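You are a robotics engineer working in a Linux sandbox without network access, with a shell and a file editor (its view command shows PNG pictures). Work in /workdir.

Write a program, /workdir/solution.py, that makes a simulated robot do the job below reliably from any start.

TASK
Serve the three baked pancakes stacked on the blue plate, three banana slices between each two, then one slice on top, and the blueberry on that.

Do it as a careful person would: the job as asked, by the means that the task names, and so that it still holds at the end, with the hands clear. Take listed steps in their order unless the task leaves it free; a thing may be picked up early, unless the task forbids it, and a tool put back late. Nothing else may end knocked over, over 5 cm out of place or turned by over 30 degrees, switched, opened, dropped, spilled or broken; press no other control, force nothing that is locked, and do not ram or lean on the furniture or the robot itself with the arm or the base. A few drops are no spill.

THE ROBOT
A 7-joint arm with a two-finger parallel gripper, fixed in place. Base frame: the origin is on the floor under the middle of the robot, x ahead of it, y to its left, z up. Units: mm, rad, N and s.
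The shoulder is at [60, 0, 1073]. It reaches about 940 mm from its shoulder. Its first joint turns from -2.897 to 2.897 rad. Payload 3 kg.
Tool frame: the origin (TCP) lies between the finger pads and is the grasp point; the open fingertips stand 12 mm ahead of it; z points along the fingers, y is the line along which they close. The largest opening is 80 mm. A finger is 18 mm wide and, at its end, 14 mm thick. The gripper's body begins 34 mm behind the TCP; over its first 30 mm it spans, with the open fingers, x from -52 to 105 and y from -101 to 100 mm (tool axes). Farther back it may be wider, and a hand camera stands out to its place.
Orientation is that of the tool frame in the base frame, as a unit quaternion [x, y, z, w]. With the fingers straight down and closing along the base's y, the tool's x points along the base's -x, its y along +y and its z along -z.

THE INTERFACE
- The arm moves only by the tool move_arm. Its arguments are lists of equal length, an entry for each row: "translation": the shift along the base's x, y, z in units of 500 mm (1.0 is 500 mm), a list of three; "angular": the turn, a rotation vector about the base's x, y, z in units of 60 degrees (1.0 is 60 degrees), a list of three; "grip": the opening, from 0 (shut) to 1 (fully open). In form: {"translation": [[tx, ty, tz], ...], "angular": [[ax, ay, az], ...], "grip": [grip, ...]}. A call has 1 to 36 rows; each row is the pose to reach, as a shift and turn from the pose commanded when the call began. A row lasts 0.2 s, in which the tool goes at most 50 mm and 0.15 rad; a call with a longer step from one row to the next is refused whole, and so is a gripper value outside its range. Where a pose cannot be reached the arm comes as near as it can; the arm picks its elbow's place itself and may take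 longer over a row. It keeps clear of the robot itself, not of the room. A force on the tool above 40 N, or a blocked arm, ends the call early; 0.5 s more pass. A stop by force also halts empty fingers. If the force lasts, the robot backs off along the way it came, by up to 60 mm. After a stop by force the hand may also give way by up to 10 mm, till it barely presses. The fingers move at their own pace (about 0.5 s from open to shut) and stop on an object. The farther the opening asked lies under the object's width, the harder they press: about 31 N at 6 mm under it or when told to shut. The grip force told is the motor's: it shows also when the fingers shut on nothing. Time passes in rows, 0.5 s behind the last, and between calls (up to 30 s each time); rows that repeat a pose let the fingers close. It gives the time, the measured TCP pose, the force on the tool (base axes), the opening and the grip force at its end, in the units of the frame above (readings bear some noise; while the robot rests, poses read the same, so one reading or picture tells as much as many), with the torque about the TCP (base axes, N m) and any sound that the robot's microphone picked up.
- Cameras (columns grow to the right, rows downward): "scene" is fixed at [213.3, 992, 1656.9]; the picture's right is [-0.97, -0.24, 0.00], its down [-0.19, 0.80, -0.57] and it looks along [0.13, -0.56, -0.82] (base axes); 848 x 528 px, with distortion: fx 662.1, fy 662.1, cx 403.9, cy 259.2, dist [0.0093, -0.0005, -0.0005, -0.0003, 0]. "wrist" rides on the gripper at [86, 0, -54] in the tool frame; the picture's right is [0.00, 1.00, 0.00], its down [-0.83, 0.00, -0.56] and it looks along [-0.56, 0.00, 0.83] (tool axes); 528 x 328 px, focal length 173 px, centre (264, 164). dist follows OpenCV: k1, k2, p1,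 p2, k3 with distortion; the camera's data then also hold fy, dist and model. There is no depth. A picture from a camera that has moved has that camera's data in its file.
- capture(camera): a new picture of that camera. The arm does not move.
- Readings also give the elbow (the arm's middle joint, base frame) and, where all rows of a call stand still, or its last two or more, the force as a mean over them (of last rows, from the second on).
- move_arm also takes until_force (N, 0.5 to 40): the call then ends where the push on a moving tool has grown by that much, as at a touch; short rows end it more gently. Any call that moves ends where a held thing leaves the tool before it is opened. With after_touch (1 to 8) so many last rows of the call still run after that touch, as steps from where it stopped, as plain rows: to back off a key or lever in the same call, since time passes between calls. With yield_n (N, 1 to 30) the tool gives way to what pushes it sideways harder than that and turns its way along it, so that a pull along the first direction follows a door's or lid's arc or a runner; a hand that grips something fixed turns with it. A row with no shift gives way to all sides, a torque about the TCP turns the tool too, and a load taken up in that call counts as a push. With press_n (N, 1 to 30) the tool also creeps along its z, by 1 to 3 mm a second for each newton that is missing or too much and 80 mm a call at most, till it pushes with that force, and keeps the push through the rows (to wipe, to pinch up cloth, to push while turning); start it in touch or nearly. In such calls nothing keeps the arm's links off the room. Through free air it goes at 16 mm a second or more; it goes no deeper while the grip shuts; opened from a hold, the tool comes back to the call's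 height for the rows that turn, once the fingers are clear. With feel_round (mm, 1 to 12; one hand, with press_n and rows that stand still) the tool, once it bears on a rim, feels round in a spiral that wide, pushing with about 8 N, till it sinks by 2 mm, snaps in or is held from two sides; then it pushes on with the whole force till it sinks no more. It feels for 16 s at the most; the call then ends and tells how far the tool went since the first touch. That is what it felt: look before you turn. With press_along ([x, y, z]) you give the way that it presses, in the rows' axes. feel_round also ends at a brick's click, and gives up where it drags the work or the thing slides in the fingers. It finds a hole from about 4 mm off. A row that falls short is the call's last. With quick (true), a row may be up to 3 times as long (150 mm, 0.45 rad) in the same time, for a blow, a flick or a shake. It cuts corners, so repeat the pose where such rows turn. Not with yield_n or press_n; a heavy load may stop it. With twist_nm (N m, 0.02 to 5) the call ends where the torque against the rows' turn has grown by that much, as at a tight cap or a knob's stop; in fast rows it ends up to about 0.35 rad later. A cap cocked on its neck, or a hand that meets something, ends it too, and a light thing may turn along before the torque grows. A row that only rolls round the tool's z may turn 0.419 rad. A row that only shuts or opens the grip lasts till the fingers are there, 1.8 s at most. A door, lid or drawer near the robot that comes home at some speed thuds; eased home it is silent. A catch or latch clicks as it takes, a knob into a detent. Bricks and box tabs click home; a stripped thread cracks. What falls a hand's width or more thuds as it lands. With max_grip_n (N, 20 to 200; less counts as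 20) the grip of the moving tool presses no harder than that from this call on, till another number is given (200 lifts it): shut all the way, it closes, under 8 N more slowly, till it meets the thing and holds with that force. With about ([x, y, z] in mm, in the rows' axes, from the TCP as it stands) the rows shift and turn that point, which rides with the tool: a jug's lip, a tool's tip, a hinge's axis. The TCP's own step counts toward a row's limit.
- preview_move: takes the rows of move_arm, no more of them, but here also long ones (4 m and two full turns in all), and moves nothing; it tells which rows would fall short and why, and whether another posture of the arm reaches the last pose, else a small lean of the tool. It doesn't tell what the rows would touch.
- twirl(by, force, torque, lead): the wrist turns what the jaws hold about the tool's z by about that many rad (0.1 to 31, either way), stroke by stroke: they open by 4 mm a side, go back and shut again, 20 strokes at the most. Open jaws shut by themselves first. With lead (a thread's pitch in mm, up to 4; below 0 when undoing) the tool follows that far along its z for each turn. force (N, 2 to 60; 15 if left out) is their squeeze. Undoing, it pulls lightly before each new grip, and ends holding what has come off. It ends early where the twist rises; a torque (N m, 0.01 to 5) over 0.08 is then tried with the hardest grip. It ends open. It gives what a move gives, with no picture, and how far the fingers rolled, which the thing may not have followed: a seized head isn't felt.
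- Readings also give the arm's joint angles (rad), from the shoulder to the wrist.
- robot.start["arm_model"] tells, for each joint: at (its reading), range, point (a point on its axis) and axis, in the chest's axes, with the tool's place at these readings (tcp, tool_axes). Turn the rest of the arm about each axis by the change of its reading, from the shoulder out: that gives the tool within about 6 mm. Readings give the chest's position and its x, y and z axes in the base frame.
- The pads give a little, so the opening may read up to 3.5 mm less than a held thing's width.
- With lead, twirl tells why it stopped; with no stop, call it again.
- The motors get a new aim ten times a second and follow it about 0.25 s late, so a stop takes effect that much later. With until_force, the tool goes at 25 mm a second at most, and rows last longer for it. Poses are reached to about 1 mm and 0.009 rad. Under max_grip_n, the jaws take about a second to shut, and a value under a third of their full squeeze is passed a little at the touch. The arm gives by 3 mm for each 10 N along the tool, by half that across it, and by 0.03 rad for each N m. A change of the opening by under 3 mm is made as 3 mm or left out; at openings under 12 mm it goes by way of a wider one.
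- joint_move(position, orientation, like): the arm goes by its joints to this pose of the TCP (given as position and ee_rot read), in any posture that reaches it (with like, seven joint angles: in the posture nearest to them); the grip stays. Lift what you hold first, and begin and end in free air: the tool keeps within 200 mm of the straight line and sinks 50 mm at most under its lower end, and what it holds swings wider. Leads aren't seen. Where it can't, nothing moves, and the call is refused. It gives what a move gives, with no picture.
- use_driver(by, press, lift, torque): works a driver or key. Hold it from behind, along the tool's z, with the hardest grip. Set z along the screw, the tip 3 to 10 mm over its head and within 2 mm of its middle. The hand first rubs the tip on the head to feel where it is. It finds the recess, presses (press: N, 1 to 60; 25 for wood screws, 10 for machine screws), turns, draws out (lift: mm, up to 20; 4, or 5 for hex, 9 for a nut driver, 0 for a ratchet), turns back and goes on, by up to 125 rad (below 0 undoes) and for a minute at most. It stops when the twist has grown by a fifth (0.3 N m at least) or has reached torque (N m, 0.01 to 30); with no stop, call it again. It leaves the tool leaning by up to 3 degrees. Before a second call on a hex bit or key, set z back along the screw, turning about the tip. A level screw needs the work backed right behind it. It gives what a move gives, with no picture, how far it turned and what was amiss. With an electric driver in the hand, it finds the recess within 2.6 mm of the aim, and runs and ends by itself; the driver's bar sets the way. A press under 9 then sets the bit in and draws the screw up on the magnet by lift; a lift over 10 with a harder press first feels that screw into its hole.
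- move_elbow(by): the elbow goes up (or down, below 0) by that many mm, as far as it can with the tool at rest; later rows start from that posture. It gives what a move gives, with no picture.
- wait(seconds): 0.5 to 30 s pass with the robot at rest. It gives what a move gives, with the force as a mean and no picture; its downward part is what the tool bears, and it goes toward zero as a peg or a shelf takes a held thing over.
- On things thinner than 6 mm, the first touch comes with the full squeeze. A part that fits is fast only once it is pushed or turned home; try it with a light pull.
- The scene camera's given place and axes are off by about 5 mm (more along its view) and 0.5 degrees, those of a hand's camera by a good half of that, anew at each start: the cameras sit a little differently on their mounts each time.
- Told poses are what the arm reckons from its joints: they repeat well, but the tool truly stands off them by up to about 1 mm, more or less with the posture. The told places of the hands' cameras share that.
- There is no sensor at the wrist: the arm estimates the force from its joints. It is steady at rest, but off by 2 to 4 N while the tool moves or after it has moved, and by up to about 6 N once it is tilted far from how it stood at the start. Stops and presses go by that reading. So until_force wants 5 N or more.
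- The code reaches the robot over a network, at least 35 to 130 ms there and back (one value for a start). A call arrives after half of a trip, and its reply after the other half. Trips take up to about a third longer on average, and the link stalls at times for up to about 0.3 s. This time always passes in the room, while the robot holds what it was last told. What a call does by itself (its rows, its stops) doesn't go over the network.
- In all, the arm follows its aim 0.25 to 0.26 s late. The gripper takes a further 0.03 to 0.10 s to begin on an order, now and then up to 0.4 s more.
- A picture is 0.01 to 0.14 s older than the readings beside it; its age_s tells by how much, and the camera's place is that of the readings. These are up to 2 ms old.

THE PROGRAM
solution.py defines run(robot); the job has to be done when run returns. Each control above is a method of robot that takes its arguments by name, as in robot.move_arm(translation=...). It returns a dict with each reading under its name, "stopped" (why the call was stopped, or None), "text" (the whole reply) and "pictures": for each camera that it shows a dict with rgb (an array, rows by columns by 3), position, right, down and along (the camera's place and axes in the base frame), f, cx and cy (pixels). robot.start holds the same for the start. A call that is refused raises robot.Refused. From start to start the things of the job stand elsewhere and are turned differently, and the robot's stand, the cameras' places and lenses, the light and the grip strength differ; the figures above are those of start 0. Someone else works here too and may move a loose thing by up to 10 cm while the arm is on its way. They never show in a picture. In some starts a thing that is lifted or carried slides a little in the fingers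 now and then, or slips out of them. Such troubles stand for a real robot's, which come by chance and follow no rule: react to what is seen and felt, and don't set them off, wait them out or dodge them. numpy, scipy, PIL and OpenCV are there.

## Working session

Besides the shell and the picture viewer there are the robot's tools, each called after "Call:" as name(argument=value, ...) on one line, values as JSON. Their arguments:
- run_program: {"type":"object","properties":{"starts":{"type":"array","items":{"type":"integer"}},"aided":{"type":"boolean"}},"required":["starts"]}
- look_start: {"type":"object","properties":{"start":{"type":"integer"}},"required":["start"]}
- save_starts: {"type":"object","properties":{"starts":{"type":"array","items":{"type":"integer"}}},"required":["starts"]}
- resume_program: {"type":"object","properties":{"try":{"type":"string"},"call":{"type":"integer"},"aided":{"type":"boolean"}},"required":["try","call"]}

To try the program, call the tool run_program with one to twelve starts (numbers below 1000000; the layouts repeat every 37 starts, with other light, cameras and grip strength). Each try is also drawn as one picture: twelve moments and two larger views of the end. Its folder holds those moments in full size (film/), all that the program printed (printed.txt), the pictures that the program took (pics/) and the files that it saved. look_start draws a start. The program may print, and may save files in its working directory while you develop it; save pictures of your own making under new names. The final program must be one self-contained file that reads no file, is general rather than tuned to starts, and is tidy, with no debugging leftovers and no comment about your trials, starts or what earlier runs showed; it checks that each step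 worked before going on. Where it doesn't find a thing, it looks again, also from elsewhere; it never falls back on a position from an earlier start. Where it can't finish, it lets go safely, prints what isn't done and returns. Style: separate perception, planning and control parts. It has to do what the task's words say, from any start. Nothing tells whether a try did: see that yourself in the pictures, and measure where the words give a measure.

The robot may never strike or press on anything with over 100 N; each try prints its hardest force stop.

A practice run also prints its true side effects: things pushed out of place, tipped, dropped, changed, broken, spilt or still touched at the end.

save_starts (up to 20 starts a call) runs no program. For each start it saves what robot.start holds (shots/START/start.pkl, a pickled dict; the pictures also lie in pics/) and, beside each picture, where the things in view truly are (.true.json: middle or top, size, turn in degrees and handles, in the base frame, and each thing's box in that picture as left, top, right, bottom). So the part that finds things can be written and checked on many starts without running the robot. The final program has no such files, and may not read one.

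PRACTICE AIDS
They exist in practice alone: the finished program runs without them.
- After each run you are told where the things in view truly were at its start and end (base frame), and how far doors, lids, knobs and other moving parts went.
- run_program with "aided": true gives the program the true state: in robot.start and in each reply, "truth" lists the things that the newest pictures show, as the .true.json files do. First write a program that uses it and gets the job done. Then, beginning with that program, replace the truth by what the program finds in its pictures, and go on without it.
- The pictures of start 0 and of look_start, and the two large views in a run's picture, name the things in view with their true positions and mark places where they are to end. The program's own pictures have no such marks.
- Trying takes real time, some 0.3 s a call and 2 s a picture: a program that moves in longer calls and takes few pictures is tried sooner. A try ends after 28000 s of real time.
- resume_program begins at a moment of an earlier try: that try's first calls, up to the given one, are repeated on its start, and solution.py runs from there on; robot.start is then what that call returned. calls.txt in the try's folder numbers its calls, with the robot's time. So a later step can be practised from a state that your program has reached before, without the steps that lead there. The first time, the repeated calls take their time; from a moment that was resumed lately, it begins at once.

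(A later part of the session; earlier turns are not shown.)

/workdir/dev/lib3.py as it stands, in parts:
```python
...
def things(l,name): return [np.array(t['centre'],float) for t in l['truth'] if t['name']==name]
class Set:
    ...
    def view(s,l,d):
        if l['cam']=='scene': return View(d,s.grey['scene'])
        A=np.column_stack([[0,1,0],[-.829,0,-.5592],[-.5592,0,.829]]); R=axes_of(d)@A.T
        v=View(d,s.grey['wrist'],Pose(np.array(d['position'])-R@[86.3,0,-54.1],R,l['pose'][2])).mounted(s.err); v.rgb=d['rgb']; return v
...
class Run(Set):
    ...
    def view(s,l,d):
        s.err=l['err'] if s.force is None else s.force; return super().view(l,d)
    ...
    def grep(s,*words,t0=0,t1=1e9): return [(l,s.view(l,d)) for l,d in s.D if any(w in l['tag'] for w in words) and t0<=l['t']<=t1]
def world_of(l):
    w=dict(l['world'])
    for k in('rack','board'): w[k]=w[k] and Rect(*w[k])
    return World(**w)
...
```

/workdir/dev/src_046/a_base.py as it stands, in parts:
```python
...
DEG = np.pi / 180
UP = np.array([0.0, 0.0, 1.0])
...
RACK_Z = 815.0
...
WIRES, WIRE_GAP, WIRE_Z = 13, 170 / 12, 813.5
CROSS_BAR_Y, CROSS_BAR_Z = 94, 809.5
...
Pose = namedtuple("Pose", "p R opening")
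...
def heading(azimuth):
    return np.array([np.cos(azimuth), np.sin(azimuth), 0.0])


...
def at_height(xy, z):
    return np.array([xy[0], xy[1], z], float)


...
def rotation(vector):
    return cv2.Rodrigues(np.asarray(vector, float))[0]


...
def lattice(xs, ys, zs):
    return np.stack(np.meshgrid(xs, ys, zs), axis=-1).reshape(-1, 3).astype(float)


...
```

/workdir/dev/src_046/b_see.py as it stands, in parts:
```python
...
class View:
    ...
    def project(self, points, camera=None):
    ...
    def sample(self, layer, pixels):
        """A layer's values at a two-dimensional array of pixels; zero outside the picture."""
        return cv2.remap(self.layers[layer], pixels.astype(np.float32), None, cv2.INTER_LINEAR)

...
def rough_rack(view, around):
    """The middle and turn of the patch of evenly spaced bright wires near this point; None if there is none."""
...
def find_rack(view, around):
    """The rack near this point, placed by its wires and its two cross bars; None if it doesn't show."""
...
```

Call:
run_program(starts=[7438,7487,7525,7563,7601,7639,7677,7715,7753,7791,7829,7867], aided=true)

```text
start 7438: the program ran to its end; ended at 364 s after 279 calls; force stops 0; side effects: none; picture: runs/047_start7438/film.png
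truly, at the start (base frame, mm): baked pancake middle [331.0, 745.0, 821.0], turned -29.0 degrees; baked pancake middle [425.0, 692.0, 821.0], turned 41.0 degrees; baked pancake middle [493.0, 796.0, 821.0], turned 111.0 degrees; banana slice middle [619.0, 242.0, 779.0], turned -26.0 degrees; banana slice middle [678.0, 213.0, 779.0], turned 5.0 degrees; banana slice middle [737.0, 184.0, 779.0], turned 36.0 degrees; banana slice middle [649.0, 305.0, 779.0], turned 67.0 degrees; banana slice middle [708.0, 276.0, 779.0], turned 98.0 degrees; banana slice middle [768.0, 247.0, 779.0], turned 129.0 degrees; banana slice middle [768.0, 323.0, 779.0], turned 160.0 degrees; blueberry middle [707.0, 352.0, 778.0], turned -26.0 degrees; blue plate middle [514.0, 493.0, 770.0], turned -34.0 degrees
truly, at the end (base frame, mm): baked pancake middle [519.0, 496.0, 826.0], turned -91.0 degrees; baked pancake middle [517.0, 496.0, 799.0], turned -14.0 degrees; baked pancake middle [515.0, 495.0, 772.0], turned 147.0 degrees; banana slice middle [519.0, 496.0, 840.0], turned 68.0 degrees; banana slice middle [542.0, 477.0, 786.0], turned 84.0 degrees; banana slice middle [487.0, 477.0, 786.0], turned 124.0 degrees; banana slice middle [490.0, 479.0, 813.0], turned 158.0 degrees; banana slice middle [543.0, 478.0, 813.0], turned -179.0 degrees; blueberry middle [519.0, 496.0, 854.0], turned -8.0 degrees; blue plate middle [514.0, 493.0, 770.0], turned -34.0 degrees; pancake rack middle [415.0, 783.0, 787.0], turned -29.0 degrees; fruit board middle [708.0, 276.0, 766.0], turned -26.0 degrees
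Done: three pancakes, three slices between each two, and a slice and the berry on top.

start 7487: the program ran to its end; ended at 340 s after 270 calls; force stops 0; side effects: none; picture: runs/047_start7487/film.png
truly, at the start (base frame, mm): baked pancake middle [210.0, 751.0, 821.0], turned -39.0 degrees; baked pancake middle [294.0, 683.0, 821.0], turned 31.0 degrees; baked pancake middle [378.0, 775.0, 821.0], turned 101.0 degrees; banana slice middle [597.0, 347.0, 779.0], turned -35.0 degrees; banana slice middle [651.0, 309.0, 779.0], turned -4.0 degrees; banana slice middle [705.0, 271.0, 779.0], turned 27.0 degrees; banana slice middle [637.0, 404.0, 779.0], turned 58.0 degrees; banana slice middle [691.0, 366.0, 779.0], turned 89.0 degrees; banana slice middle [745.0, 328.0, 779.0], turned 120.0 degrees; banana slice middle [757.0, 403.0, 779.0], turned 151.0 degrees; blueberry middle [701.0, 442.0, 778.0], turned -35.0 degrees; blue plate middle [495.0, 599.0, 770.0], turned -17.0 degrees; fruit board middle [691.0, 366.0, 766.0], turned -35.0 degrees
truly, at the end (base frame, mm): baked pancake middle [496.0, 602.0, 826.0], turned -96.0 degrees; baked pancake middle [496.0, 601.0, 799.0], turned 2.0 degrees; baked pancake middle [496.0, 598.0, 772.0], turned 111.0 degrees; banana slice middle [481.0, 627.0, 786.0], turned -12.0 degrees; banana slice middle [491.0, 633.0, 813.0], turned 23.0 degrees; banana slice middle [496.0, 603.0, 840.0], turned 60.0 degrees; blueberry middle [495.0, 603.0, 854.0], turned -15.0 degrees; blue plate middle [495.0, 599.0, 770.0], turned -17.0 degrees; pancake rack middle [298.0, 775.0, 787.0], turned -39.0 degrees; fruit board middle [691.0, 366.0, 766.0], turned -35.0 degrees
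Done: three pancakes, three slices between each two, and a slice and the berry on top.

start 7525: the program ran to its end; ended at 371 s after 282 calls; force stops 0; side effects: none; picture: runs/047_start7525/film.png
truly, at the start (base frame, mm): baked pancake middle [57.0, 759.0, 821.0], turned -40.0 degrees; baked pancake middle [140.0, 690.0, 821.0], turned 30.0 degrees; baked pancake middle [225.0, 780.0, 821.0], turned 100.0 degrees; banana slice middle [571.0, 479.0, 779.0], turned -79.0 degrees; banana slice middle [583.0, 415.0, 779.0], turned -48.0 degrees; banana slice middle [596.0, 350.0, 779.0], turned -17.0 degrees; banana slice middle [639.0, 493.0, 779.0], turned 14.0 degrees; banana slice middle [652.0, 428.0, 779.0], turned 45.0 degrees; banana slice middle [665.0, 363.0, 779.0], turned 76.0 degrees; banana slice middle [725.0, 409.0, 779.0], turned 107.0 degrees; blueberry middle [712.0, 476.0, 778.0], turned -79.0 degrees; blue plate middle [384.0, 605.0, 770.0], turned -66.0 degrees
truly, at the end (base frame, mm): baked pancake middle [379.0, 608.0, 826.0], turned -109.0 degrees; baked pancake middle [381.0, 607.0, 799.0], turned -32.0 degrees; baked pancake middle [383.0, 606.0, 772.0], turned 97.0 degrees; banana slice middle [414.0, 596.0, 786.0], turned -64.0 degrees; banana slice middle [412.0, 598.0, 813.0], turned 68.0 degrees; banana slice middle [379.0, 609.0, 840.0], turned 138.0 degrees; blueberry middle [378.0, 610.0, 854.0], turned -69.0 degrees; blue plate middle [384.0, 605.0, 770.0], turned -66.0 degrees; pancake rack middle [146.0, 781.0, 787.0], turned -40.0 degrees; fruit board middle [652.0, 428.0, 766.0], turned -79.0 degrees
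Done: three pancakes, three slices between each two, and a slice and the berry on top.

start 7563: the program ran to its end; ended at 369 s after 270 calls; force stops 0; side effects: none; picture: runs/047_start7563/film.png
truly, at the start (base frame, mm): baked pancake middle [38.0, 796.0, 821.0], turned -34.0 degrees; baked pancake middle [128.0, 736.0, 821.0], turned 36.0 degrees; baked pancake middle [203.0, 835.0, 821.0], turned 106.0 degrees; banana slice middle [355.0, 316.0, 779.0], turned -33.0 degrees; banana slice middle [411.0, 280.0, 779.0], turned -2.0 degrees; banana slice middle [466.0, 245.0, 779.0], turned 29.0 degrees; banana slice middle [393.0, 375.0, 779.0], turned 60.0 degrees; banana slice middle [449.0, 339.0, 779.0], turned 91.0 degrees; banana slice middle [504.0, 303.0, 779.0], turned 122.0 degrees; banana slice middle [513.0, 378.0, 779.0], turned 153.0 degrees; blueberry middle [456.0, 415.0, 778.0], turned -33.0 degrees; blue plate middle [266.0, 586.0, 770.0], turned -29.0 degrees; fruit board middle [449.0, 339.0, 766.0], turned -33.0 degrees
truly, at the end (base frame, mm): baked pancake middle [268.0, 586.0, 826.0], turned -110.0 degrees; baked pancake middle [268.0, 586.0, 799.0], turned -28.0 degrees; baked pancake middle [267.0, 585.0, 772.0], turned 139.0 degrees; banana slice middle [267.0, 586.0, 840.0], turned 144.0 degrees; banana slice middle [245.0, 563.0, 786.0], turned 152.0 degrees; banana slice middle [245.0, 564.0, 813.0], turned -156.0 degrees; blueberry middle [266.0, 587.0, 854.0], turned 96.0 degrees; blue plate middle [266.0, 586.0, 770.0], turned -29.0 degrees; pancake rack middle [124.0, 828.0, 787.0], turned -34.0 degrees; fruit board middle [449.0, 339.0, 766.0], turned -33.0 degrees
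Done: three pancakes, three slices between each two, and a slice and the berry on top.

start 7601: the program ran to its end; ended at 352 s after 274 calls; force stops 0; side effects: none; picture: runs/047_start7601/film.png
truly, at the start (base frame, mm): baked pancake middle [137.0, 775.0, 821.0], turned -55.0 degrees; baked pancake middle [199.0, 686.0, 821.0], turned 15.0 degrees; baked pancake middle [305.0, 750.0, 821.0], turned 85.0 degrees; banana slice middle [425.0, 235.0, 779.0], turned -33.0 degrees; banana slice middle [480.0, 199.0, 779.0], turned -2.0 degrees; banana slice middle [535.0, 163.0, 779.0], turned 29.0 degrees; banana slice middle [463.0, 293.0, 779.0], turned 60.0 degrees; banana slice middle [518.0, 257.0, 779.0], turned 91.0 degrees; banana slice middle [574.0, 221.0, 779.0], turned 122.0 degrees; banana slice middle [583.0, 296.0, 779.0], turned 153.0 degrees; blueberry middle [526.0, 333.0, 778.0], turned -33.0 degrees; blue plate middle [361.0, 521.0, 770.0], turned -164.0 degrees; fruit board middle [518.0, 257.0, 766.0], turned -33.0 degrees
truly, at the end (base frame, mm): baked pancake middle [362.0, 517.0, 826.0], turned -119.0 degrees; baked pancake middle [361.0, 519.0, 799.0], turned -49.0 degrees; baked pancake middle [358.0, 521.0, 772.0], turned 131.0 degrees; banana slice middle [360.0, 553.0, 786.0], turned 40.0 degrees; banana slice middle [363.0, 551.0, 813.0], turned 109.0 degrees; banana slice middle [361.0, 517.0, 840.0], turned 159.0 degrees; blueberry middle [362.0, 516.0, 854.0], turned 97.0 degrees; blue plate middle [361.0, 521.0, 770.0], turned -164.0 degrees; pancake rack middle [229.0, 772.0, 787.0], turned -55.0 degrees; fruit board middle [518.0, 257.0, 766.0], turned -33.0 degrees
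Done: three pancakes, three slices between each two, and a slice and the berry on top.

start 7639: the program ran to its end; ended at 429 s after 343 calls; force stops 0; side effects: none; picture: runs/047_start7639/film.png
truly, at the start (base frame, mm): baked pancake middle [200.0, 670.0, 821.0], turned -18.0 degrees; baked pancake middle [302.0, 636.0, 821.0], turned 52.0 degrees; baked pancake middle [349.0, 751.0, 821.0], turned 122.0 degrees; banana slice middle [656.0, 311.0, 779.0], turned -41.0 degrees; banana slice middle [706.0, 268.0, 779.0], turned -10.0 degrees; banana slice middle [756.0, 225.0, 779.0], turned 21.0 degrees; banana slice middle [701.0, 364.0, 779.0], turned 52.0 degrees; banana slice middle [751.0, 321.0, 779.0], turned 83.0 degrees; banana slice middle [801.0, 278.0, 779.0], turned 114.0 degrees; banana slice middle [821.0, 351.0, 779.0], turned 145.0 degrees; blueberry middle [769.0, 395.0, 778.0], turned -41.0 degrees; blue plate middle [529.0, 538.0, 770.0], turned -42.0 degrees; pancake rack middle [274.0, 723.0, 787.0], turned -18.0 degrees
truly, at the end (base frame, mm): baked pancake middle [528.0, 536.0, 799.0], turned -81.0 degrees; baked pancake middle [527.0, 538.0, 826.0], turned 68.0 degrees; baked pancake middle [528.0, 536.0, 772.0], turned 112.0 degrees; banana slice middle [530.0, 568.0, 786.0], turned -18.0 degrees; banana slice middle [561.0, 544.0, 813.0], turned 142.0 degrees; banana slice middle [528.0, 537.0, 840.0], turned 125.0 degrees; blueberry middle [528.0, 537.0, 854.0], turned -20.0 degrees; blue plate middle [529.0, 538.0, 770.0], turned -42.0 degrees; pancake rack middle [274.0, 723.0, 787.0], turned -18.0 degrees; fruit board middle [751.0, 321.0, 766.0], turned -41.0 degrees
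At 252 s: the hand has no room at the slice. Looking again.
At 271 s: the hand has no room at the slice. Looking again.
At 290 s: the hand has no room at the slice. Looking again.
Done: three pancakes, three slices between each two, and a slice and the berry on top.

start 7677: the program ran to its end; ended at 370 s after 271 calls; force stops 0; side effects: none; picture: runs/047_start7677/film.png
truly, at the start (base frame, mm): baked pancake middle [198.0, 785.0, 821.0], turned -49.0 degrees; baked pancake middle [269.0, 704.0, 821.0], turned 21.0 degrees; baked pancake middle [368.0, 780.0, 821.0], turned 91.0 degrees; banana slice middle [574.0, 297.0, 779.0], turned -37.0 degrees; banana slice middle [627.0, 258.0, 779.0], turned -6.0 degrees; banana slice middle [680.0, 219.0, 779.0], turned 25.0 degrees; banana slice middle [615.0, 354.0, 779.0], turned 56.0 degrees; banana slice middle [668.0, 314.0, 779.0], turned 87.0 degrees; banana slice middle [721.0, 275.0, 779.0], turned 118.0 degrees; banana slice middle [735.0, 349.0, 779.0], turned 149.0 degrees; blueberry middle [681.0, 390.0, 778.0], turned -37.0 degrees; blue plate middle [439.0, 588.0, 770.0], turned 114.0 degrees
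truly, at the end (base frame, mm): baked pancake middle [443.0, 584.0, 826.0], turned -106.0 degrees; baked pancake middle [442.0, 586.0, 799.0], turned -14.0 degrees; baked pancake middle [440.0, 587.0, 772.0], turned 119.0 degrees; banana slice middle [428.0, 616.0, 786.0], turned -7.0 degrees; banana slice middle [443.0, 583.0, 840.0], turned 65.0 degrees; banana slice middle [441.0, 617.0, 813.0], turned 180.0 degrees; blueberry middle [443.0, 583.0, 854.0], turned -11.0 degrees; blue plate middle [439.0, 588.0, 770.0], turned 114.0 degrees; pancake rack middle [289.0, 793.0, 787.0], turned -49.0 degrees; fruit board middle [668.0, 314.0, 766.0], turned -37.0 degrees
Done: three pancakes, three slices between each two, and a slice and the berry on top.

start 7715: the program ran to its end; ended at 250 s after 181 calls; force stops 0; side effects: none; picture: runs/047_start7715/film.png
truly, at the start (base frame, mm): baked pancake middle [10.0, 824.0, 821.0], turned -69.0 degrees; baked pancake middle [48.0, 723.0, 821.0], turned 1.0 degrees; baked pancake middle [167.0, 760.0, 821.0], turned 71.0 degrees; banana slice middle [436.0, 410.0, 779.0], turned -36.0 degrees; banana slice middle [489.0, 371.0, 779.0], turned -5.0 degrees; banana slice middle [542.0, 332.0, 779.0], turned 26.0 degrees; banana slice middle [477.0, 466.0, 779.0], turned 57.0 degrees; banana slice middle [530.0, 427.0, 779.0], turned 88.0 degrees; banana slice middle [584.0, 388.0, 779.0], turned 119.0 degrees; banana slice middle [597.0, 463.0, 779.0], turned 150.0 degrees; blueberry middle [542.0, 503.0, 778.0], turned -36.0 degrees; blue plate middle [323.0, 598.0, 770.0], turned -57.0 degrees
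truly, at the end (base frame, mm): baked pancake middle [469.0, 552.0, 795.0], turned -146.0 degrees; baked pancake middle [430.0, 538.0, 785.0], turned -22.0 degrees; baked pancake middle [472.0, 488.0, 772.0], turned 138.0 degrees; banana slice middle [521.0, 515.0, 781.0], turned 99.0 degrees; banana slice middle [534.0, 290.0, 779.0], turned -11.0 degrees; banana slice middle [583.0, 247.0, 779.0], turned 20.0 degrees; banana slice middle [503.0, 484.0, 786.0], turned 109.0 degrees; banana slice middle [454.0, 462.0, 786.0], turned 151.0 degrees; banana slice middle [630.0, 299.0, 779.0], turned 113.0 degrees; banana slice middle [651.0, 372.0, 779.0], turned 144.0 degrees; blueberry middle [600.0, 417.0, 779.0], turned -42.0 degrees; blue plate middle [473.0, 488.0, 770.0], turned -20.0 degrees; pancake rack middle [295.0, 591.0, 787.0], turned -118.0 degrees; fruit board middle [581.0, 343.0, 766.0], turned -42.0 degrees
At 184 s: the plate is not where it was expected. Looking again.
At 208 s: the top pancake doesn't lie flat on the stack. Looking again.
At 212 s: the top pancake doesn't lie flat on the stack. Looking again.
At 221 s: the top pancake doesn't lie flat on the stack. Looking again.
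At 227 s: the top pancake doesn't lie flat on the stack. Looking again.
At 233 s: the top pancake doesn't lie flat on the stack. Looking again.
At 242 s: the top pancake doesn't lie flat on the stack. Looking again.
At 249 s: the top pancake doesn't lie flat on the stack. Looking again.
Not done: 1 of 3 pancakes are on the plate, with 3 slices on the top one and no berry on them.

start 7753: the program ran to its end; ended at 364 s after 270 calls; force stops 0; side effects: none; picture: runs/047_start7753/film.png
truly, at the start (base frame, mm): baked pancake middle [116.0, 813.0, 821.0], turned -52.0 degrees; baked pancake middle [182.0, 728.0, 821.0], turned 18.0 degrees; baked pancake middle [285.0, 798.0, 821.0], turned 88.0 degrees; banana slice middle [488.0, 362.0, 779.0], turned -34.0 degrees; banana slice middle [543.0, 326.0, 779.0], turned -3.0 degrees; banana slice middle [598.0, 289.0, 779.0], turned 28.0 degrees; banana slice middle [527.0, 420.0, 779.0], turned 59.0 degrees; banana slice middle [582.0, 384.0, 779.0], turned 90.0 degrees; banana slice middle [637.0, 347.0, 779.0], turned 121.0 degrees; banana slice middle [647.0, 422.0, 779.0], turned 152.0 degrees; blueberry middle [591.0, 460.0, 778.0], turned -34.0 degrees; blue plate middle [350.0, 580.0, 770.0], turned 158.0 degrees; fruit board middle [582.0, 384.0, 766.0], turned -34.0 degrees
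truly, at the end (base frame, mm): baked pancake middle [346.0, 580.0, 826.0], turned -104.0 degrees; baked pancake middle [348.0, 580.0, 799.0], turned -43.0 degrees; baked pancake middle [350.0, 579.0, 772.0], turned 118.0 degrees; banana slice middle [377.0, 569.0, 813.0], turned 129.0 degrees; banana slice middle [345.0, 579.0, 840.0], turned 64.0 degrees; banana slice middle [379.0, 565.0, 786.0], turned 78.0 degrees; blueberry middle [345.0, 579.0, 854.0], turned -10.0 degrees; blue plate middle [350.0, 580.0, 770.0], turned 158.0 degrees; pancake rack middle [207.0, 816.0, 787.0], turned -52.0 degrees; fruit board middle [582.0, 384.0, 766.0], turned -34.0 degrees
Done: three pancakes, three slices between each two, and a slice and the berry on top.

start 7791: the program ran to its end; ended at 367 s after 278 calls; force stops 0; side effects: none; picture: runs/047_start7791/film.png
truly, at the start (base frame, mm): baked pancake middle [103.0, 584.0, 821.0], turned -51.0 degrees; baked pancake middle [171.0, 501.0, 821.0], turned 19.0 degrees; baked pancake middle [272.0, 573.0, 821.0], turned 89.0 degrees; banana slice middle [479.0, 179.0, 779.0], turned -37.0 degrees; banana slice middle [532.0, 139.0, 779.0], turned -6.0 degrees; banana slice middle [584.0, 98.0, 779.0], turned 25.0 degrees; banana slice middle [522.0, 234.0, 779.0], turned 56.0 degrees; banana slice middle [574.0, 194.0, 779.0], turned 87.0 degrees; banana slice middle [627.0, 154.0, 779.0], turned 118.0 degrees; banana slice middle [642.0, 228.0, 779.0], turned 149.0 degrees; blueberry middle [588.0, 269.0, 778.0], turned -37.0 degrees; blue plate middle [432.0, 466.0, 770.0], turned 153.0 degrees; fruit board middle [574.0, 194.0, 766.0], turned -37.0 degrees
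truly, at the end (base frame, mm): baked pancake middle [428.0, 464.0, 799.0], turned -110.0 degrees; baked pancake middle [429.0, 464.0, 826.0], turned -49.0 degrees; baked pancake middle [430.0, 465.0, 772.0], turned 113.0 degrees; banana slice middle [428.0, 464.0, 840.0], turned 126.0 degrees; banana slice middle [461.0, 454.0, 786.0], turned 136.0 degrees; blueberry middle [428.0, 463.0, 854.0], turned -13.0 degrees; blue plate middle [432.0, 466.0, 770.0], turned 153.0 degrees; pancake rack middle [194.0, 590.0, 787.0], turned -51.0 degrees; fruit board middle [574.0, 194.0, 766.0], turned -37.0 degrees
Done: three pancakes, three slices between each two, and a slice and the berry on top.

start 7829: the program ran to its end; ended at 372 s after 275 calls; force stops 0; side effects: none; picture: runs/047_start7829/film.png
truly, at the start (base frame, mm): baked pancake middle [174.0, 744.0, 821.0], turned -72.0 degrees; baked pancake middle [207.0, 642.0, 821.0], turned -2.0 degrees; baked pancake middle [328.0, 672.0, 821.0], turned 68.0 degrees; banana slice middle [495.0, 276.0, 779.0], turned -42.0 degrees; banana slice middle [544.0, 232.0, 779.0], turned -11.0 degrees; banana slice middle [592.0, 187.0, 779.0], turned 20.0 degrees; banana slice middle [542.0, 328.0, 779.0], turned 51.0 degrees; banana slice middle [590.0, 284.0, 779.0], turned 82.0 degrees; banana slice middle [639.0, 239.0, 779.0], turned 113.0 degrees; banana slice middle [661.0, 312.0, 779.0], turned 144.0 degrees; blueberry middle [610.0, 357.0, 778.0], turned -42.0 degrees; blue plate middle [469.0, 534.0, 770.0], turned -61.0 degrees; pancake rack middle [261.0, 716.0, 787.0], turned -72.0 degrees
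truly, at the end (base frame, mm): baked pancake middle [466.0, 534.0, 826.0], turned -121.0 degrees; baked pancake middle [467.0, 535.0, 799.0], turned -52.0 degrees; baked pancake middle [465.0, 535.0, 772.0], turned 99.0 degrees; banana slice middle [466.0, 533.0, 840.0], turned 174.0 degrees; banana slice middle [495.0, 519.0, 813.0], turned 168.0 degrees; blueberry middle [466.0, 533.0, 854.0], turned -22.0 degrees; blue plate middle [469.0, 534.0, 770.0], turned -61.0 degrees; pancake rack middle [261.0, 716.0, 787.0], turned -72.0 degrees; fruit board middle [590.0, 284.0, 766.0], turned -42.0 degrees
Done: three pancakes, three slices between each two, and a slice and the berry on top.

start 7867: the program ran to its end; ended at 358 s after 273 calls; force stops 0; side effects: none; picture: runs/047_start7867/film.png
truly, at the start (base frame, mm): baked pancake middle [272.0, 676.0, 821.0], turned -72.0 degrees; baked pancake middle [306.0, 573.0, 821.0], turned -2.0 degrees; baked pancake middle [426.0, 604.0, 821.0], turned 68.0 degrees; banana slice middle [602.0, 184.0, 779.0], turned -79.0 degrees; banana slice middle [614.0, 119.0, 779.0], turned -48.0 degrees; banana slice middle [626.0, 54.0, 779.0], turned -17.0 degrees; banana slice middle [670.0, 197.0, 779.0], turned 14.0 degrees; banana slice middle [683.0, 132.0, 779.0], turned 45.0 degrees; banana slice middle [695.0, 67.0, 779.0], turned 76.0 degrees; banana slice middle [756.0, 112.0, 779.0], turned 107.0 degrees; blueberry middle [743.0, 179.0, 778.0], turned -79.0 degrees; blue plate middle [510.0, 391.0, 770.0], turned -21.0 degrees; fruit board middle [683.0, 132.0, 766.0], turned -79.0 degrees
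truly, at the end (base frame, mm): baked pancake middle [507.0, 393.0, 826.0], turned -141.0 degrees; baked pancake middle [508.0, 393.0, 799.0], turned -68.0 degrees; baked pancake middle [507.0, 393.0, 772.0], turned 96.0 degrees; banana slice middle [519.0, 423.0, 813.0], turned 127.0 degrees; banana slice middle [520.0, 423.0, 786.0], turned 38.0 degrees; banana slice middle [507.0, 393.0, 840.0], turned 111.0 degrees; blueberry middle [507.0, 393.0, 854.0], turned -53.0 degrees; blue plate middle [510.0, 391.0, 770.0], turned -21.0 degrees; pancake rack middle [360.0, 647.0, 787.0], turned -72.0 degrees; fruit board middle [683.0, 132.0, 766.0], turned -79.0 degrees
Done: three pancakes, three slices between each two, and a slice and the berry on top.
```

View /workdir/runs/047_start7715/film.png

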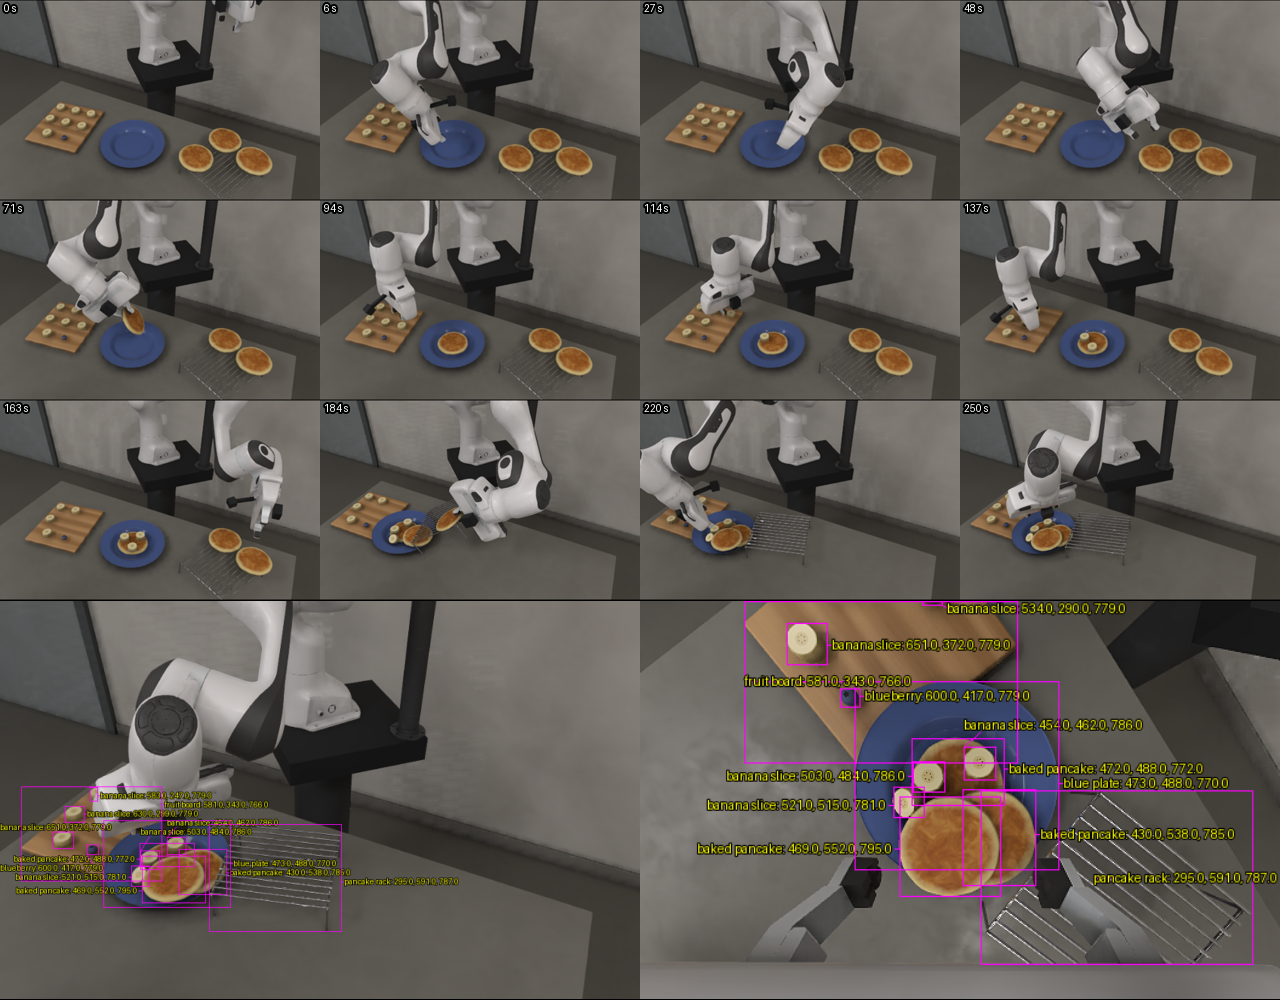

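```bash
cd /workdir; cat runs/047_start7715/notes.txt; cat > dev/t18.py <<'E'
from lib3 import *
np.set_printoptions(precision=2,suppress=True,linewidth=250)
S=Run(sys.argv[1]); t0,t1=float(sys.argv[2]),float(sys.argv[3])
for l,d in S.D:
    if t0<=l['t']<=t1:
        p=Pose(*l['pose']); w=world_of(l)
        print('%.1f'%l['t'],l['tag'][:30],p.p.round(),np.array(l['q']),'plate',things(l,'blue plate'),'rack',things(l,'pancake rack'))
E
cd dev; python t18.py 047_start7715 140 200; cat ../runs/047_start7715/elbow.txt | tail -22 | head -12; cat calls.py
```

```text
mount [ 1.4  0.9 -2.9] [ 0.4 -0.1  0. ] slices 7 berry True err [0.1 0.3]
t58 grip p41 D46 a34/-3 gap4.8 err [-1.5  2.1 -0. ]
   held [-1.6 -3.1 32.6] true [-3.1 -4.1 33.3] w 13.5
   LAID 1 D90 pitch 46 hold [-1.3 -2.9 32.2] seen [1.4 0.3 0. ] true [1.  0.2 0. ] 0
t168 grip p21 D-40 a34/-3 gap5.4 err [-1.   1.9 -0. ]
   held [ 4.9 -4.  40.3] true [ 11.9 -10.5  35.3] w 15.7
143.1 carry/move_fruit/serve_slice/w [291. 587. 817.] [ 0.94  0.63  0.27  1.89 -0.26  0.66 -2.53] plate [array([323., 598., 770.])] rack [array([ 98., 800., 787.])]
150.6 look_down/look_at_plate/look_a [274. 602. 868.] [ 1.52  0.54 -0.22  1.92 -0.65  0.7  -1.24] plate [array([323., 598., 770.])] rack [array([ 98., 800., 787.])]
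155.0 look_down/look_at_rack/serve_p [-21. 756. 951.] [ 1.77  0.77  0.01  1.29 -0.61  1.09 -1.43] plate [array([323., 598., 770.])] rack [array([ 98., 800., 787.])]
164.2 expect/follow_pancake/reach_un [-24. 780. 908.] [ 2.08  0.82 -0.4   1.54 -1.6   0.62  0.74] plate [array([323., 598., 770.])] rack [array([ 98., 800., 787.])]
165.7 expect/reach_under/serve_panca [-25. 782. 848.] [ 2.07  0.95 -0.38  1.47 -1.63  0.64  0.82] plate [array([323., 598., 770.])] rack [array([ 98., 800., 787.])]
167.8 expect/follow_pancake/reach_un [ -2. 813. 847.] [ 1.99  1.03 -0.37  1.33 -1.59  0.6   0.75] plate [array([323., 598., 770.])] rack [array([ 98., 800., 787.])]
173.4 take_pancake/_take2/serve_panc [ -4. 815. 853.] [ 1.99  1.02 -0.36  1.33 -1.58  0.6   0.73] plate [array([323., 598., 770.])] rack [array([104., 806., 803.])]
176.5 take_pancake/_take2/serve_panc [ -3. 816. 888.] [ 1.99  0.95 -0.36  1.37 -1.57  0.6   0.68] plate [array([323., 598., 770.])] rack [array([ 95., 804., 821.])]
183.5 carry/lay_pancake/serve_pancak [301. 628. 917.] [ 1.62  0.98 -0.33  1.11 -0.52  1.66  0.66] plate [array([473., 488., 770.])] rack [array([333., 560., 838.])]
183.5 follow_plate/lay_pancake/serve [301. 628. 917.] [ 1.62  0.98 -0.33  1.11 -0.52  1.66  0.66] plate [array([473., 488., 770.])] rack [array([333., 560., 838.])]
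4 1.0 [0.571, 0.843, 0.517, 1.543, 0.079, 1.105, 1.0] [0.639, 0.817, 0.429, 1.543, 0.155, 1.11, 0.956] [-0.1 -0.1 -0.3] None
9 0.8 [0.283, 0.801, 0.271, 1.429, 0.251, 1.237, 0.869] [0.283, 0.801, 0.271, 1.429, 0.251, 1.237, 0.869] [ 0.4  0.1 -0.3] None
15 1.3 [0.761, 1.023, 0.314, 1.011, -0.562, 1.6, -0.499] [0.923, 0.995, 0.021, 1.026, -0.333, 1.548, -0.586] [-0.5  0.2 -0.4] None
20 0.9 [0.888, 0.463, 0.103, 2.016, -0.84, 0.801, -1.033] [0.888, 0.463, 0.103, 2.016, -0.84, 0.801, -1.033] [-0.1  0.1 -0.3] None
23 0.9 [0.878, 0.401, 0.12, 2.025, -0.803, 0.84, -1.079] [0.878, 0.401, 0.12, 2.025, -0.803, 0.841, -1.079] [-0.4 -0.1 -0.2] None
27 0.9 [1.19, 0.759, 0.188, 1.56, -0.688, 1.143, -0.815] [1.19, 0.759, 0.188, 1.56, -0.688, 1.143, -0.815] [ 0.3  0.1 -0.3] None
31 1.2 [1.466, 0.728, 0.415, 1.408, -0.885, 1.155, -1.283] [1.634, 0.691, 0.178, 1.422, -0.726, 1.082, -1.344] [-0.   0.1 -0.2] None
48 1.1 [0.916, 0.682, 0.482, 1.77, 1.07, 0.447, -0.34] [1.107, 0.641, 0.253, 1.752, 1.23, 0.546, -0.401] [-0.1 -0.  -0.1] None
85 0.9 [1.293, 0.979, -0.143, 1.009, 0.026, 1.461, -0.318] [1.293, 0.979, -0.143, 1.009, 0.028, 1.461, -0.318] [0.2 0.  0.2] None
107 0.9 [1.497, 0.536, -0.197, 1.92, -0.661, 0.709, -1.234] [1.497, 0.536, -0.197, 1.92, -0.661, 0.709, -1.236] [ 0.3  0.4 -0.3] None
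129 0.9 [1.531, 0.539, -0.232, 1.92, -0.646, 0.703, -1.237] [1.529, 0.541, -0.232, 1.92, -0.646, 0.703, -1.239] [-0.1  0.5  0.3] None
150 0.9 [1.518, 0.538, -0.22, 1.922, -0.653, 0.705, -1.239] [1.518, 0.538, -0.22, 1.922, -0.653, 0.703, -1.239] [-0.1  0.3  0.3] None
import pickle,sys
def at(run,word,nth=0):
    L=pickle.load(open(f'/workdir/runs/{run}/log.pkl','rb'))
    I=[i for i,l in enumerate(L) if l['tag'].startswith(word) and not L[i-1]['tag'].startswith(word)]; i=I[nth]
    C=[l.split() for l in open(f'/workdir/runs/{run}/calls.txt') if l[0].isdigit()]
    caps=[int(c[0]) for c in C if c[-1]=='capture']
    return i,caps[i]
if __name__=='__main__':
    for r in sys.argv[2:]: print(r,at(r,sys.argv[1]))
```

```bash
cd /workdir/dev; cat > t18.py <<'E'
from lib3 import *
np.set_printoptions(precision=1,suppress=True,linewidth=250)
def truerack(l):
    R=[t for t in l['truth'] if t['name']=='pancake rack']
    return R and R[0]
first=1
for r in sorted(sum([glob.glob('/workdir/runs/'+a) for a in sys.argv[1:]],[])):
    L=pickle.load(open(r+'/log.pkl','rb')); out=[]
    for a,l in zip(L,L[1:]):
        if 'look_at_rack' in a['tag'] and 'follow_pancake' in l['tag']:
            t=truerack(l) or truerack(a); w=world_of(l)
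            if first: print(t); first=0
            d=rotation(-UP*w.rack.yaw)@at_height(w.rack.xy-t['centre'][:2],0)
            out.append('%s %.1f'%(d[:2],(w.rack.yaw/DEG-t['turn']+90)%180-90 if 'turn' in t else 0))
    print(r[-13:],*out,sep=' | ')
E
python t18.py '046*' '047*' '042*' '035*'
```

```text
{'name': 'pancake rack', 'centre': [208.0, 538.0, 787.0], 'size': [176.0, 194.0, 55.0], 'yaw': -64.0, 'tilt': 0, 'foot_top_z': [760.0, 815.0]}
s/035_start40 | [ 0.3 -0.8] 0.0 | [ 0.2 -0.5] 0.0 | [ 0.  -1.2] 0.0
s/035_start41 | [-1.2 -2.2] 0.0 | [-1.3 -2.3] 0.0 | [-1.6 -3. ] 0.0
s/035_start45 | [-1.8  0.7] 0.0 | [-2.   0.6] 0.0 | [-2.2  0.5] 0.0
s/035_start46 | [1.2 0.3] 0.0 | [1.  0.4] 0.0 | [ 1.  -0.4] 0.0
s/035_start47 | [ 0.8 -0.4] 0.0 | [ 0.5 -1. ] 0.0 | [ 0.4 -1.5] 0.0
s/035_start49 | [-0.5  0.9] 0.0 | [-0.2  0.5] 0.0 | [-0.6  0. ] 0.0
s/035_start50 | [-1.8 -1.4] 0.0 | [-2.  -1.5] 0.0 | [-2.5 -1.4] 0.0
s/035_start51 | [-0.2 -2.4] 0.0 | [-0.6 -2.9] 0.0 | [-0.7 -3. ] 0.0
s/035_start52 | [ 0.1 -2.1] 0.0 | [ 0.1 -2.7] 0.0 | [-0.2 -2.8] 0.0
s/035_start55 | [-0.  -1.3] 0.0 | [-0.1 -1.6] 0.0 | [-0.1 -1.7] 0.0
ns/042_start1 | [-0.2  0.4] 0.0 | [-0.   0.5] 0.0 | [-0.4  0.4] 0.0
s/042_start19 | [ 0.6 -1.3] 0.0 | [ 0.4 -2.3] 0.0 | [ 0.5 -1.7] 0.0
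s/042_start21 | [ 0.2 -1.5] 0.0 | [ 0.4 -1.9] 0.0 | [ 0.2 -2.2] 0.0
s/042_start22 | [ 0.8 -0.8] 0.0 | [ 0.4 -1.6] 0.0 | [ 0.5 -1.6] 0.0
s/042_start23 | [ 1.2 -0.1] 0.0 | [ 1.1 -1.5] 0.0 | [ 0.8 -1.2] 0.0
s/042_start24 | [ 0.1 -0.6] 0.0 | [-0.1 -1.1] 0.0 | [ 0.3 -0.6] 0.0
s/042_start25 | [-0.8 -1.2] 0.0 | [-0.8 -0.4] 0.0 | [-0.9 -1.9] 0.0
s/042_start26 | [-0.8 -2.5] 0.0 | [-1.2 -2.6] 0.0 | [-1.5 -2.7] 0.0
046_start3737 | [-0.2  0.7] 0.0 | [-0.3  0.7] 0.0 | [-1.1 -0.8] 0.0
046_start3776 | [-1.  -2.3] 0.0 | [-1.1 -2.3] 0.0 | [-1.1 -2.4] 0.0
046_start3814 | [-0.1 -1.6] 0.0 | [ 0.2 -1.5] 0.0 | [ 0.2 -1.5] 0.0
046_start3852 | [ 0.1 -1. ] 0.0 | [-0.4 -1.5] 0.0 | [-0.6 -1.7] 0.0
046_start3890 | [-1.4 -0.3] 0.0 | [-1.  -0.5] 0.0 | [-1.4 -0.9] 0.0
046_start3928 | [-0.7 -0.7] 0.0 | [-0.5 -1.4] 0.0 | [-1.3 -1.3] 0.0
046_start3966 | [ 0.1 -1.8] 0.0 | [ 0.2 -2.4] 0.0 | [-0. -3.] 0.0
046_start4004 | [ 0.6 -2.3] 0.0 | [-1.  -1.3] 0.0 | [-1.3 -1.8] 0.0
046_start4042 | [ 1.4 -1.1] 0.0 | [ 1.8 -1.5] 0.0 | [ 1.2 -1.9] 0.0
046_start4080 | [ 0.5 -1.6] 0.0 | [ 0.9 -2. ] 0.0 | [ 0.8 -2.2] 0.0
046_start4118 | [-0.9 -1. ] 0.0 | [-0.8 -1.4] 0.0 | [-1.2 -2. ] 0.0
046_start4156 | [-1.  -0.4] 0.0 | [-1.  -1.1] 0.0 | [-0.9 -1.5] 0.0
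047_start7438 | [1.  0.6] 0.0 | [0.9 0.5] 0.0 | [ 0.9 -0.2] 0.0
047_start7487 | [-0.6 -3.5] 0.0 | [-1.5 -4.3] 0.0 | [-1.6 -4. ] 0.0
047_start7525 | [ 0.5 -0.2] 0.0 | [ 0.2 -0.6] 0.0 | [ 0.3 -1. ] 0.0
047_start7563 | [ 0.4 -1.7] 0.0 | [ 0.2 -1.6] 0.0 | [-0.1 -1.9] 0.0
047_start7601 | [-0.4 -1.4] 0.0 | [-0.5 -1.6] 0.0 | [-0.5 -1.9] 0.0
047_start7639 | [-0.5  0.3] 0.0 | [-0.3  0.1] 0.0 | [-0.3  0.2] 0.0
047_start7677 | [ 0.1 -0.6] 0.0 | [ 0.1 -1.2] 0.0 | [ 0.1 -1.1] 0.0
047_start7715 | [ 1.5 -1.3] 0.0 | [  0.9 -17.7] 0.0
047_start7753 | [-0.4 -1.4] 0.0 | [-0.2 -1.4] 0.0 | [-0.2 -2.3] 0.0
047_start7791 | [0.2 0.6] 0.0 | [-1.2 -0.2] 0.0 | [-0.7 -0. ] 0.0
047_start7829 | [ 0.2 -0.7] 0.0 | [ 0.3 -2.5] 0.0 | [ 0.3 -1.8] 0.0
047_start7867 | [1.2 0.8] 0.0 | [1. 0.] 0.0 | [ 1.  -0.8] 0.0
```

```bash
cd /workdir/dev; cat > t19.py <<'E'
from lib3 import *
import matplotlib; matplotlib.use('Agg')
np.set_printoptions(precision=1,suppress=True,linewidth=250)
S=Run('047_start7715'); ims=[]
for l,v in S.grep('look_at_rack'):
    w=world_of(l); T=[t for t in l['truth'] if t['name']=='pancake rack'][0]
    around=np.mean(w.pancakes+([at_height(w.rack.xy,RACK_Z)] if w.rack else []),axis=0)
    rough=rough_rack(v,around); r=find_rack(v,around); print(T['centre'],T['yaw'],rough,r)
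    pose=np.r_[T['centre'][:2],r.yaw]
    wire_xs = (np.arange(WIRES) - WIRES // 2) * WIRE_GAP
    bars = lattice(np.add.outer(wire_xs[:-1] + WIRE_GAP / 2, [-2, 0, 2]).ravel(), [-CROSS_BAR_Y, CROSS_BAR_Y], [CROSS_BAR_Z])
    def shine(pose, points, across):
        local = points[:, None] + np.outer([-4, 0, 4], across)
        pixels = v.project(local @ rotation(UP * pose[2]).T + at_height(pose, 0))
        bare = v.sample("bare", pixels).min(axis=1)
        return bare @ np.tanh(v.sample("gleam", pixels) @ [-0.5, 1, -0.5] / 0.3)
    for s in (1,-1): print(np.array([shine(pose+heading(pose[2]+np.pi/2)*y,bars[bars[:,1]*s>0],[0,1,0]) for y in range(-24,25,2)]))
    im=cv2.resize(v.rgb,None,fx=2,fy=2,interpolation=cv2.INTER_CUBIC)
    for p,c in((pose,(0,255,0)),(np.r_[r.xy,r.yaw],(255,0,0))):
        for x,y in v.project(bars[::6]@rotation(UP*p[2]).T+at_height(p,0)): cv2.circle(im,(int(2*x+.5),int(2*y+.5)),1,c,-1)
    ims.append(im[:,150:900])
cv2.imwrite('a.png',np.hstack(ims)[:,:,::-1])
E
python t19.py 2>&1 | grep -v matplotlib || true
```

```text
Traceback (most recent call last):
  File "/workdir/dev/t19.py", line 2, in <module>
```

```bash
cd /workdir/dev; sed -i '/matplotlib/d' t19.py; python t19.py
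```

```text
numpy/_core/fromnumeric.py:3860: RuntimeWarning: Mean of empty slice.
  return _methods._mean(a, axis=axis, dtype=dtype,
numpy/_core/_methods.py:144: RuntimeWarning: invalid value encountered in scalar divide
  ret = ret.dtype.type(ret / rcount)
Traceback (most recent call last):
  File "/workdir/dev/t19.py", line 7, in <module>
    rough=rough_rack(v,around); r=find_rack(v,around); print(T['centre'],T['yaw'],rough,r)
  File "<string>", line 382, in rough_rack
  File "<string>", line 67, in at_height
IndexError: invalid index to scalar variable.
```

View /workdir/dev/a.png

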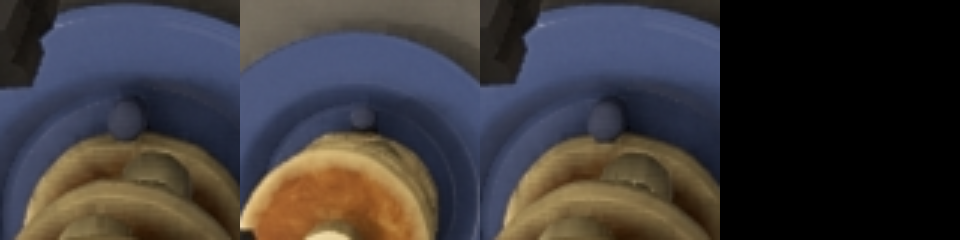

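```bash
cd /workdir/dev; sed -i "s/for l,v in S.grep('look_at_rack'):/for l,v in [x for x in S.grep('look_at_rack') if x[0]['cam']=='wrist' and x[0]['world']['pancakes']]:/" t19.py; python t19.py
```

```text
[98.0, 800.0, 787.0] -69.0 [104.8 804.1   1.9] Rect(xy=array([ 98.7, 801.9]), yaw=np.float64(1.9233528356977512), half=array([88., 97.]))
[ 0.   0.   0.   0.   0.   0.   0.   0.   0.   0.   0.  -0.  -0.   0.   0.   0.   0.  -0.  -0.   0.1  0.  -0.1 -0.3 -0.2 -0.1]
[  0.    0.    6.9  -0.2  -0.1   0.    0.1  -0.2  -1.4  -3.5  -3.6  10.5   9.1 -10.1  -7.7   5.8   2.1  -0.6  -1.3  -1.   -0.2   0.7   0.8   0.7   0.6]
[98.0, 800.0, 787.0] -69.0 [105.5 803.3   1.9] Rect(xy=array([114.2, 807. ]), yaw=np.float64(1.9268434942017398), half=array([88., 97.]))
[ 0.   0.   0.   0.   0.   0.   0.   0.   0.   0.   0.   0.  -0.  -0.5 -0.3  0.   0.1 -0.1 -0.1  0.2  0.  -0.3 -0.2  0.   0.1]
[  0.    0.    0.   19.6  -0.3  -0.    0.1   0.   -0.4  -5.7  -3.6  23.    9.6 -27.3  -7.8  15.2   2.2  -0.2  -0.   -0.2  -0.9  -0.8  -0.3   0.9   1.4]
```

View /workdir/dev/a.png

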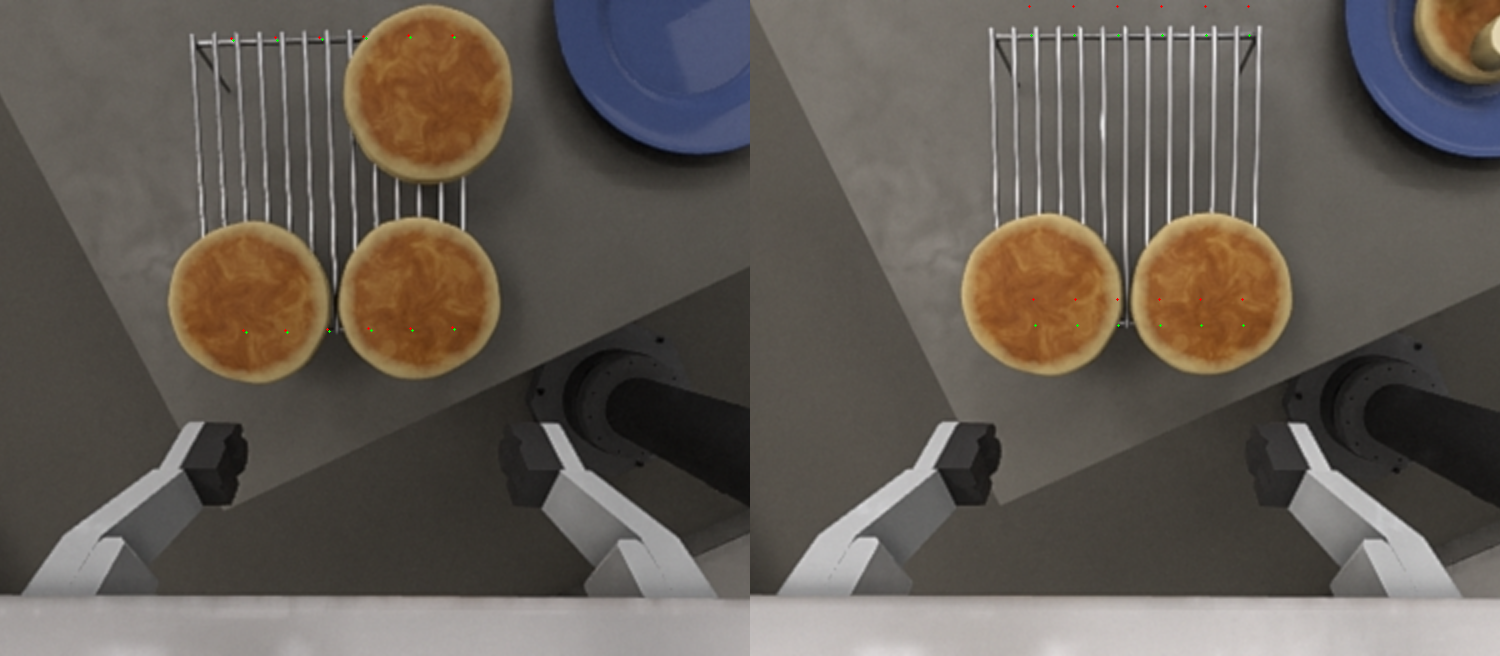

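```bash
cd /workdir/dev; cat > rk.py <<'E'
from lib3 import *
def rack_views(pats):
    for r in sorted(sum([glob.glob('/workdir/runs/'+a) for a in pats],[])):
        if not os.path.exists(r+'/log.pkl'): continue
        S=Run(r)
        for l,d in S.D:
            if 'look_down/look_at_rack' in l['tag'] and l['cam']=='wrist' and l['world']['pancakes']:
                w=world_of(l); T=[t for t in l['truth'] if t['name']=='pancake rack']
                if not T: continue
                around=np.mean(w.pancakes+([at_height(w.rack.xy,RACK_Z)] if w.rack else []),axis=0)
                yield r[-12:]+' t%d'%l['t'],S.view(l,d),around,np.r_[T[0]['centre'][:2],T[0]['yaw']*DEG]
E
cat > t19.py <<'E'
from rk import *
np.set_printoptions(precision=1,suppress=True,linewidth=250)
wire_xs = (np.arange(WIRES) - WIRES // 2) * WIRE_GAP
bars = lattice(np.add.outer(wire_xs[:-1] + WIRE_GAP / 2, [-2, 0, 2]).ravel(), [-CROSS_BAR_Y, CROSS_BAR_Y], [CROSS_BAR_Z])
out=[]
for name,v,around,T in rack_views(['035*','042*','046*','047*']):
    r=find_rack(v,around); yaw=T[2]+(r.yaw-T[2]+np.pi/2)%np.pi-np.pi/2
    ex=rotation(-UP*yaw)@at_height(r.xy-T[:2],0); pose=np.r_[T[:2]+heading(yaw)[:2]*ex[0],yaw]
    def shine(pose, points, across):
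        local = points[:, None] + np.outer([-4, 0, 4], across)
        pixels = v.project(local @ rotation(UP * pose[2]).T + at_height(pose, 0))
        bare = v.sample("bare", pixels).min(axis=1)>0.99
        return bare * np.tanh(v.sample("gleam", pixels) @ [-0.5, 1, -0.5] / 0.3),bare
    ys=np.arange(-20,20.1,.5)
    B=np.array([shine(pose+heading(yaw+np.pi/2)*y,bars,[0,1,0])[0].sum() for y in ys])
    yy=np.arange(-125,125.1,.5); s,b=shine(pose,lattice(wire_xs,yy,[WIRE_Z]),[1,0,0]); 
    out.append((name,ys,B,yy,s.reshape(len(yy),-1).sum(1),b.reshape(len(yy),-1).sum(1),(yaw-T[2])/DEG,ex))
pickle.dump(out,open('/tmp/rk.pkl','wb'))
E
time python t19.py; cat > t20.py <<'E'
import pickle,numpy as np,cv2
O=pickle.load(open('/tmp/rk.pkl','rb')); np.set_printoptions(precision=1,suppress=True,linewidth=200)
R=[]
for name,ys,B,yy,s,b,dyaw,ex in O:
    k=B.argmax(); far=np.abs(ys-ys[k])>3.5; R.append((ys[k],B[k],B[far].max()/B[k],dyaw,ex[0]))
R=np.array(R); print(len(R)); print(np.percentile(R,[0,2,10,50,90,98,100],axis=0).round(2))
A=np.array([np.clip(o[2]/20,-1,1) for o in O]); W=np.array([np.where(o[5]>0,np.clip(o[4]/np.maximum(o[5],1),-1,1),-1) for o in O])
im=np.hstack([A,np.ones((len(A),3)),W[:,:120],np.ones((len(A),3)),W[:,-120:]]); cv2.imwrite('a.png',cv2.resize(np.uint8(127+127*im),None,fx=4,fy=5,interpolation=0))
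E
python t20.py
```

```text
Traceback (most recent call last):
  File "/workdir/dev/t19.py", line 7, in <module>
    r=find_rack(v,around); yaw=T[2]+(r.yaw-T[2]+np.pi/2)%np.pi-np.pi/2
                                     ^^^^^
AttributeError: 'NoneType' object has no attribute 'yaw'

real	0m54.559s
user	1m15.051s
sys	0m1.404s
Traceback (most recent call last):
  File "/workdir/dev/t20.py", line 2, in <module>
    O=pickle.load(open('/tmp/rk.pkl','rb')); np.set_printoptions(precision=1,suppress=True,linewidth=200)
                  ~~~~^^^^^^^^^^^^^^^^^^^^
FileNotFoundError: [Errno 2] No such file or directory: '/tmp/rk.pkl'
```

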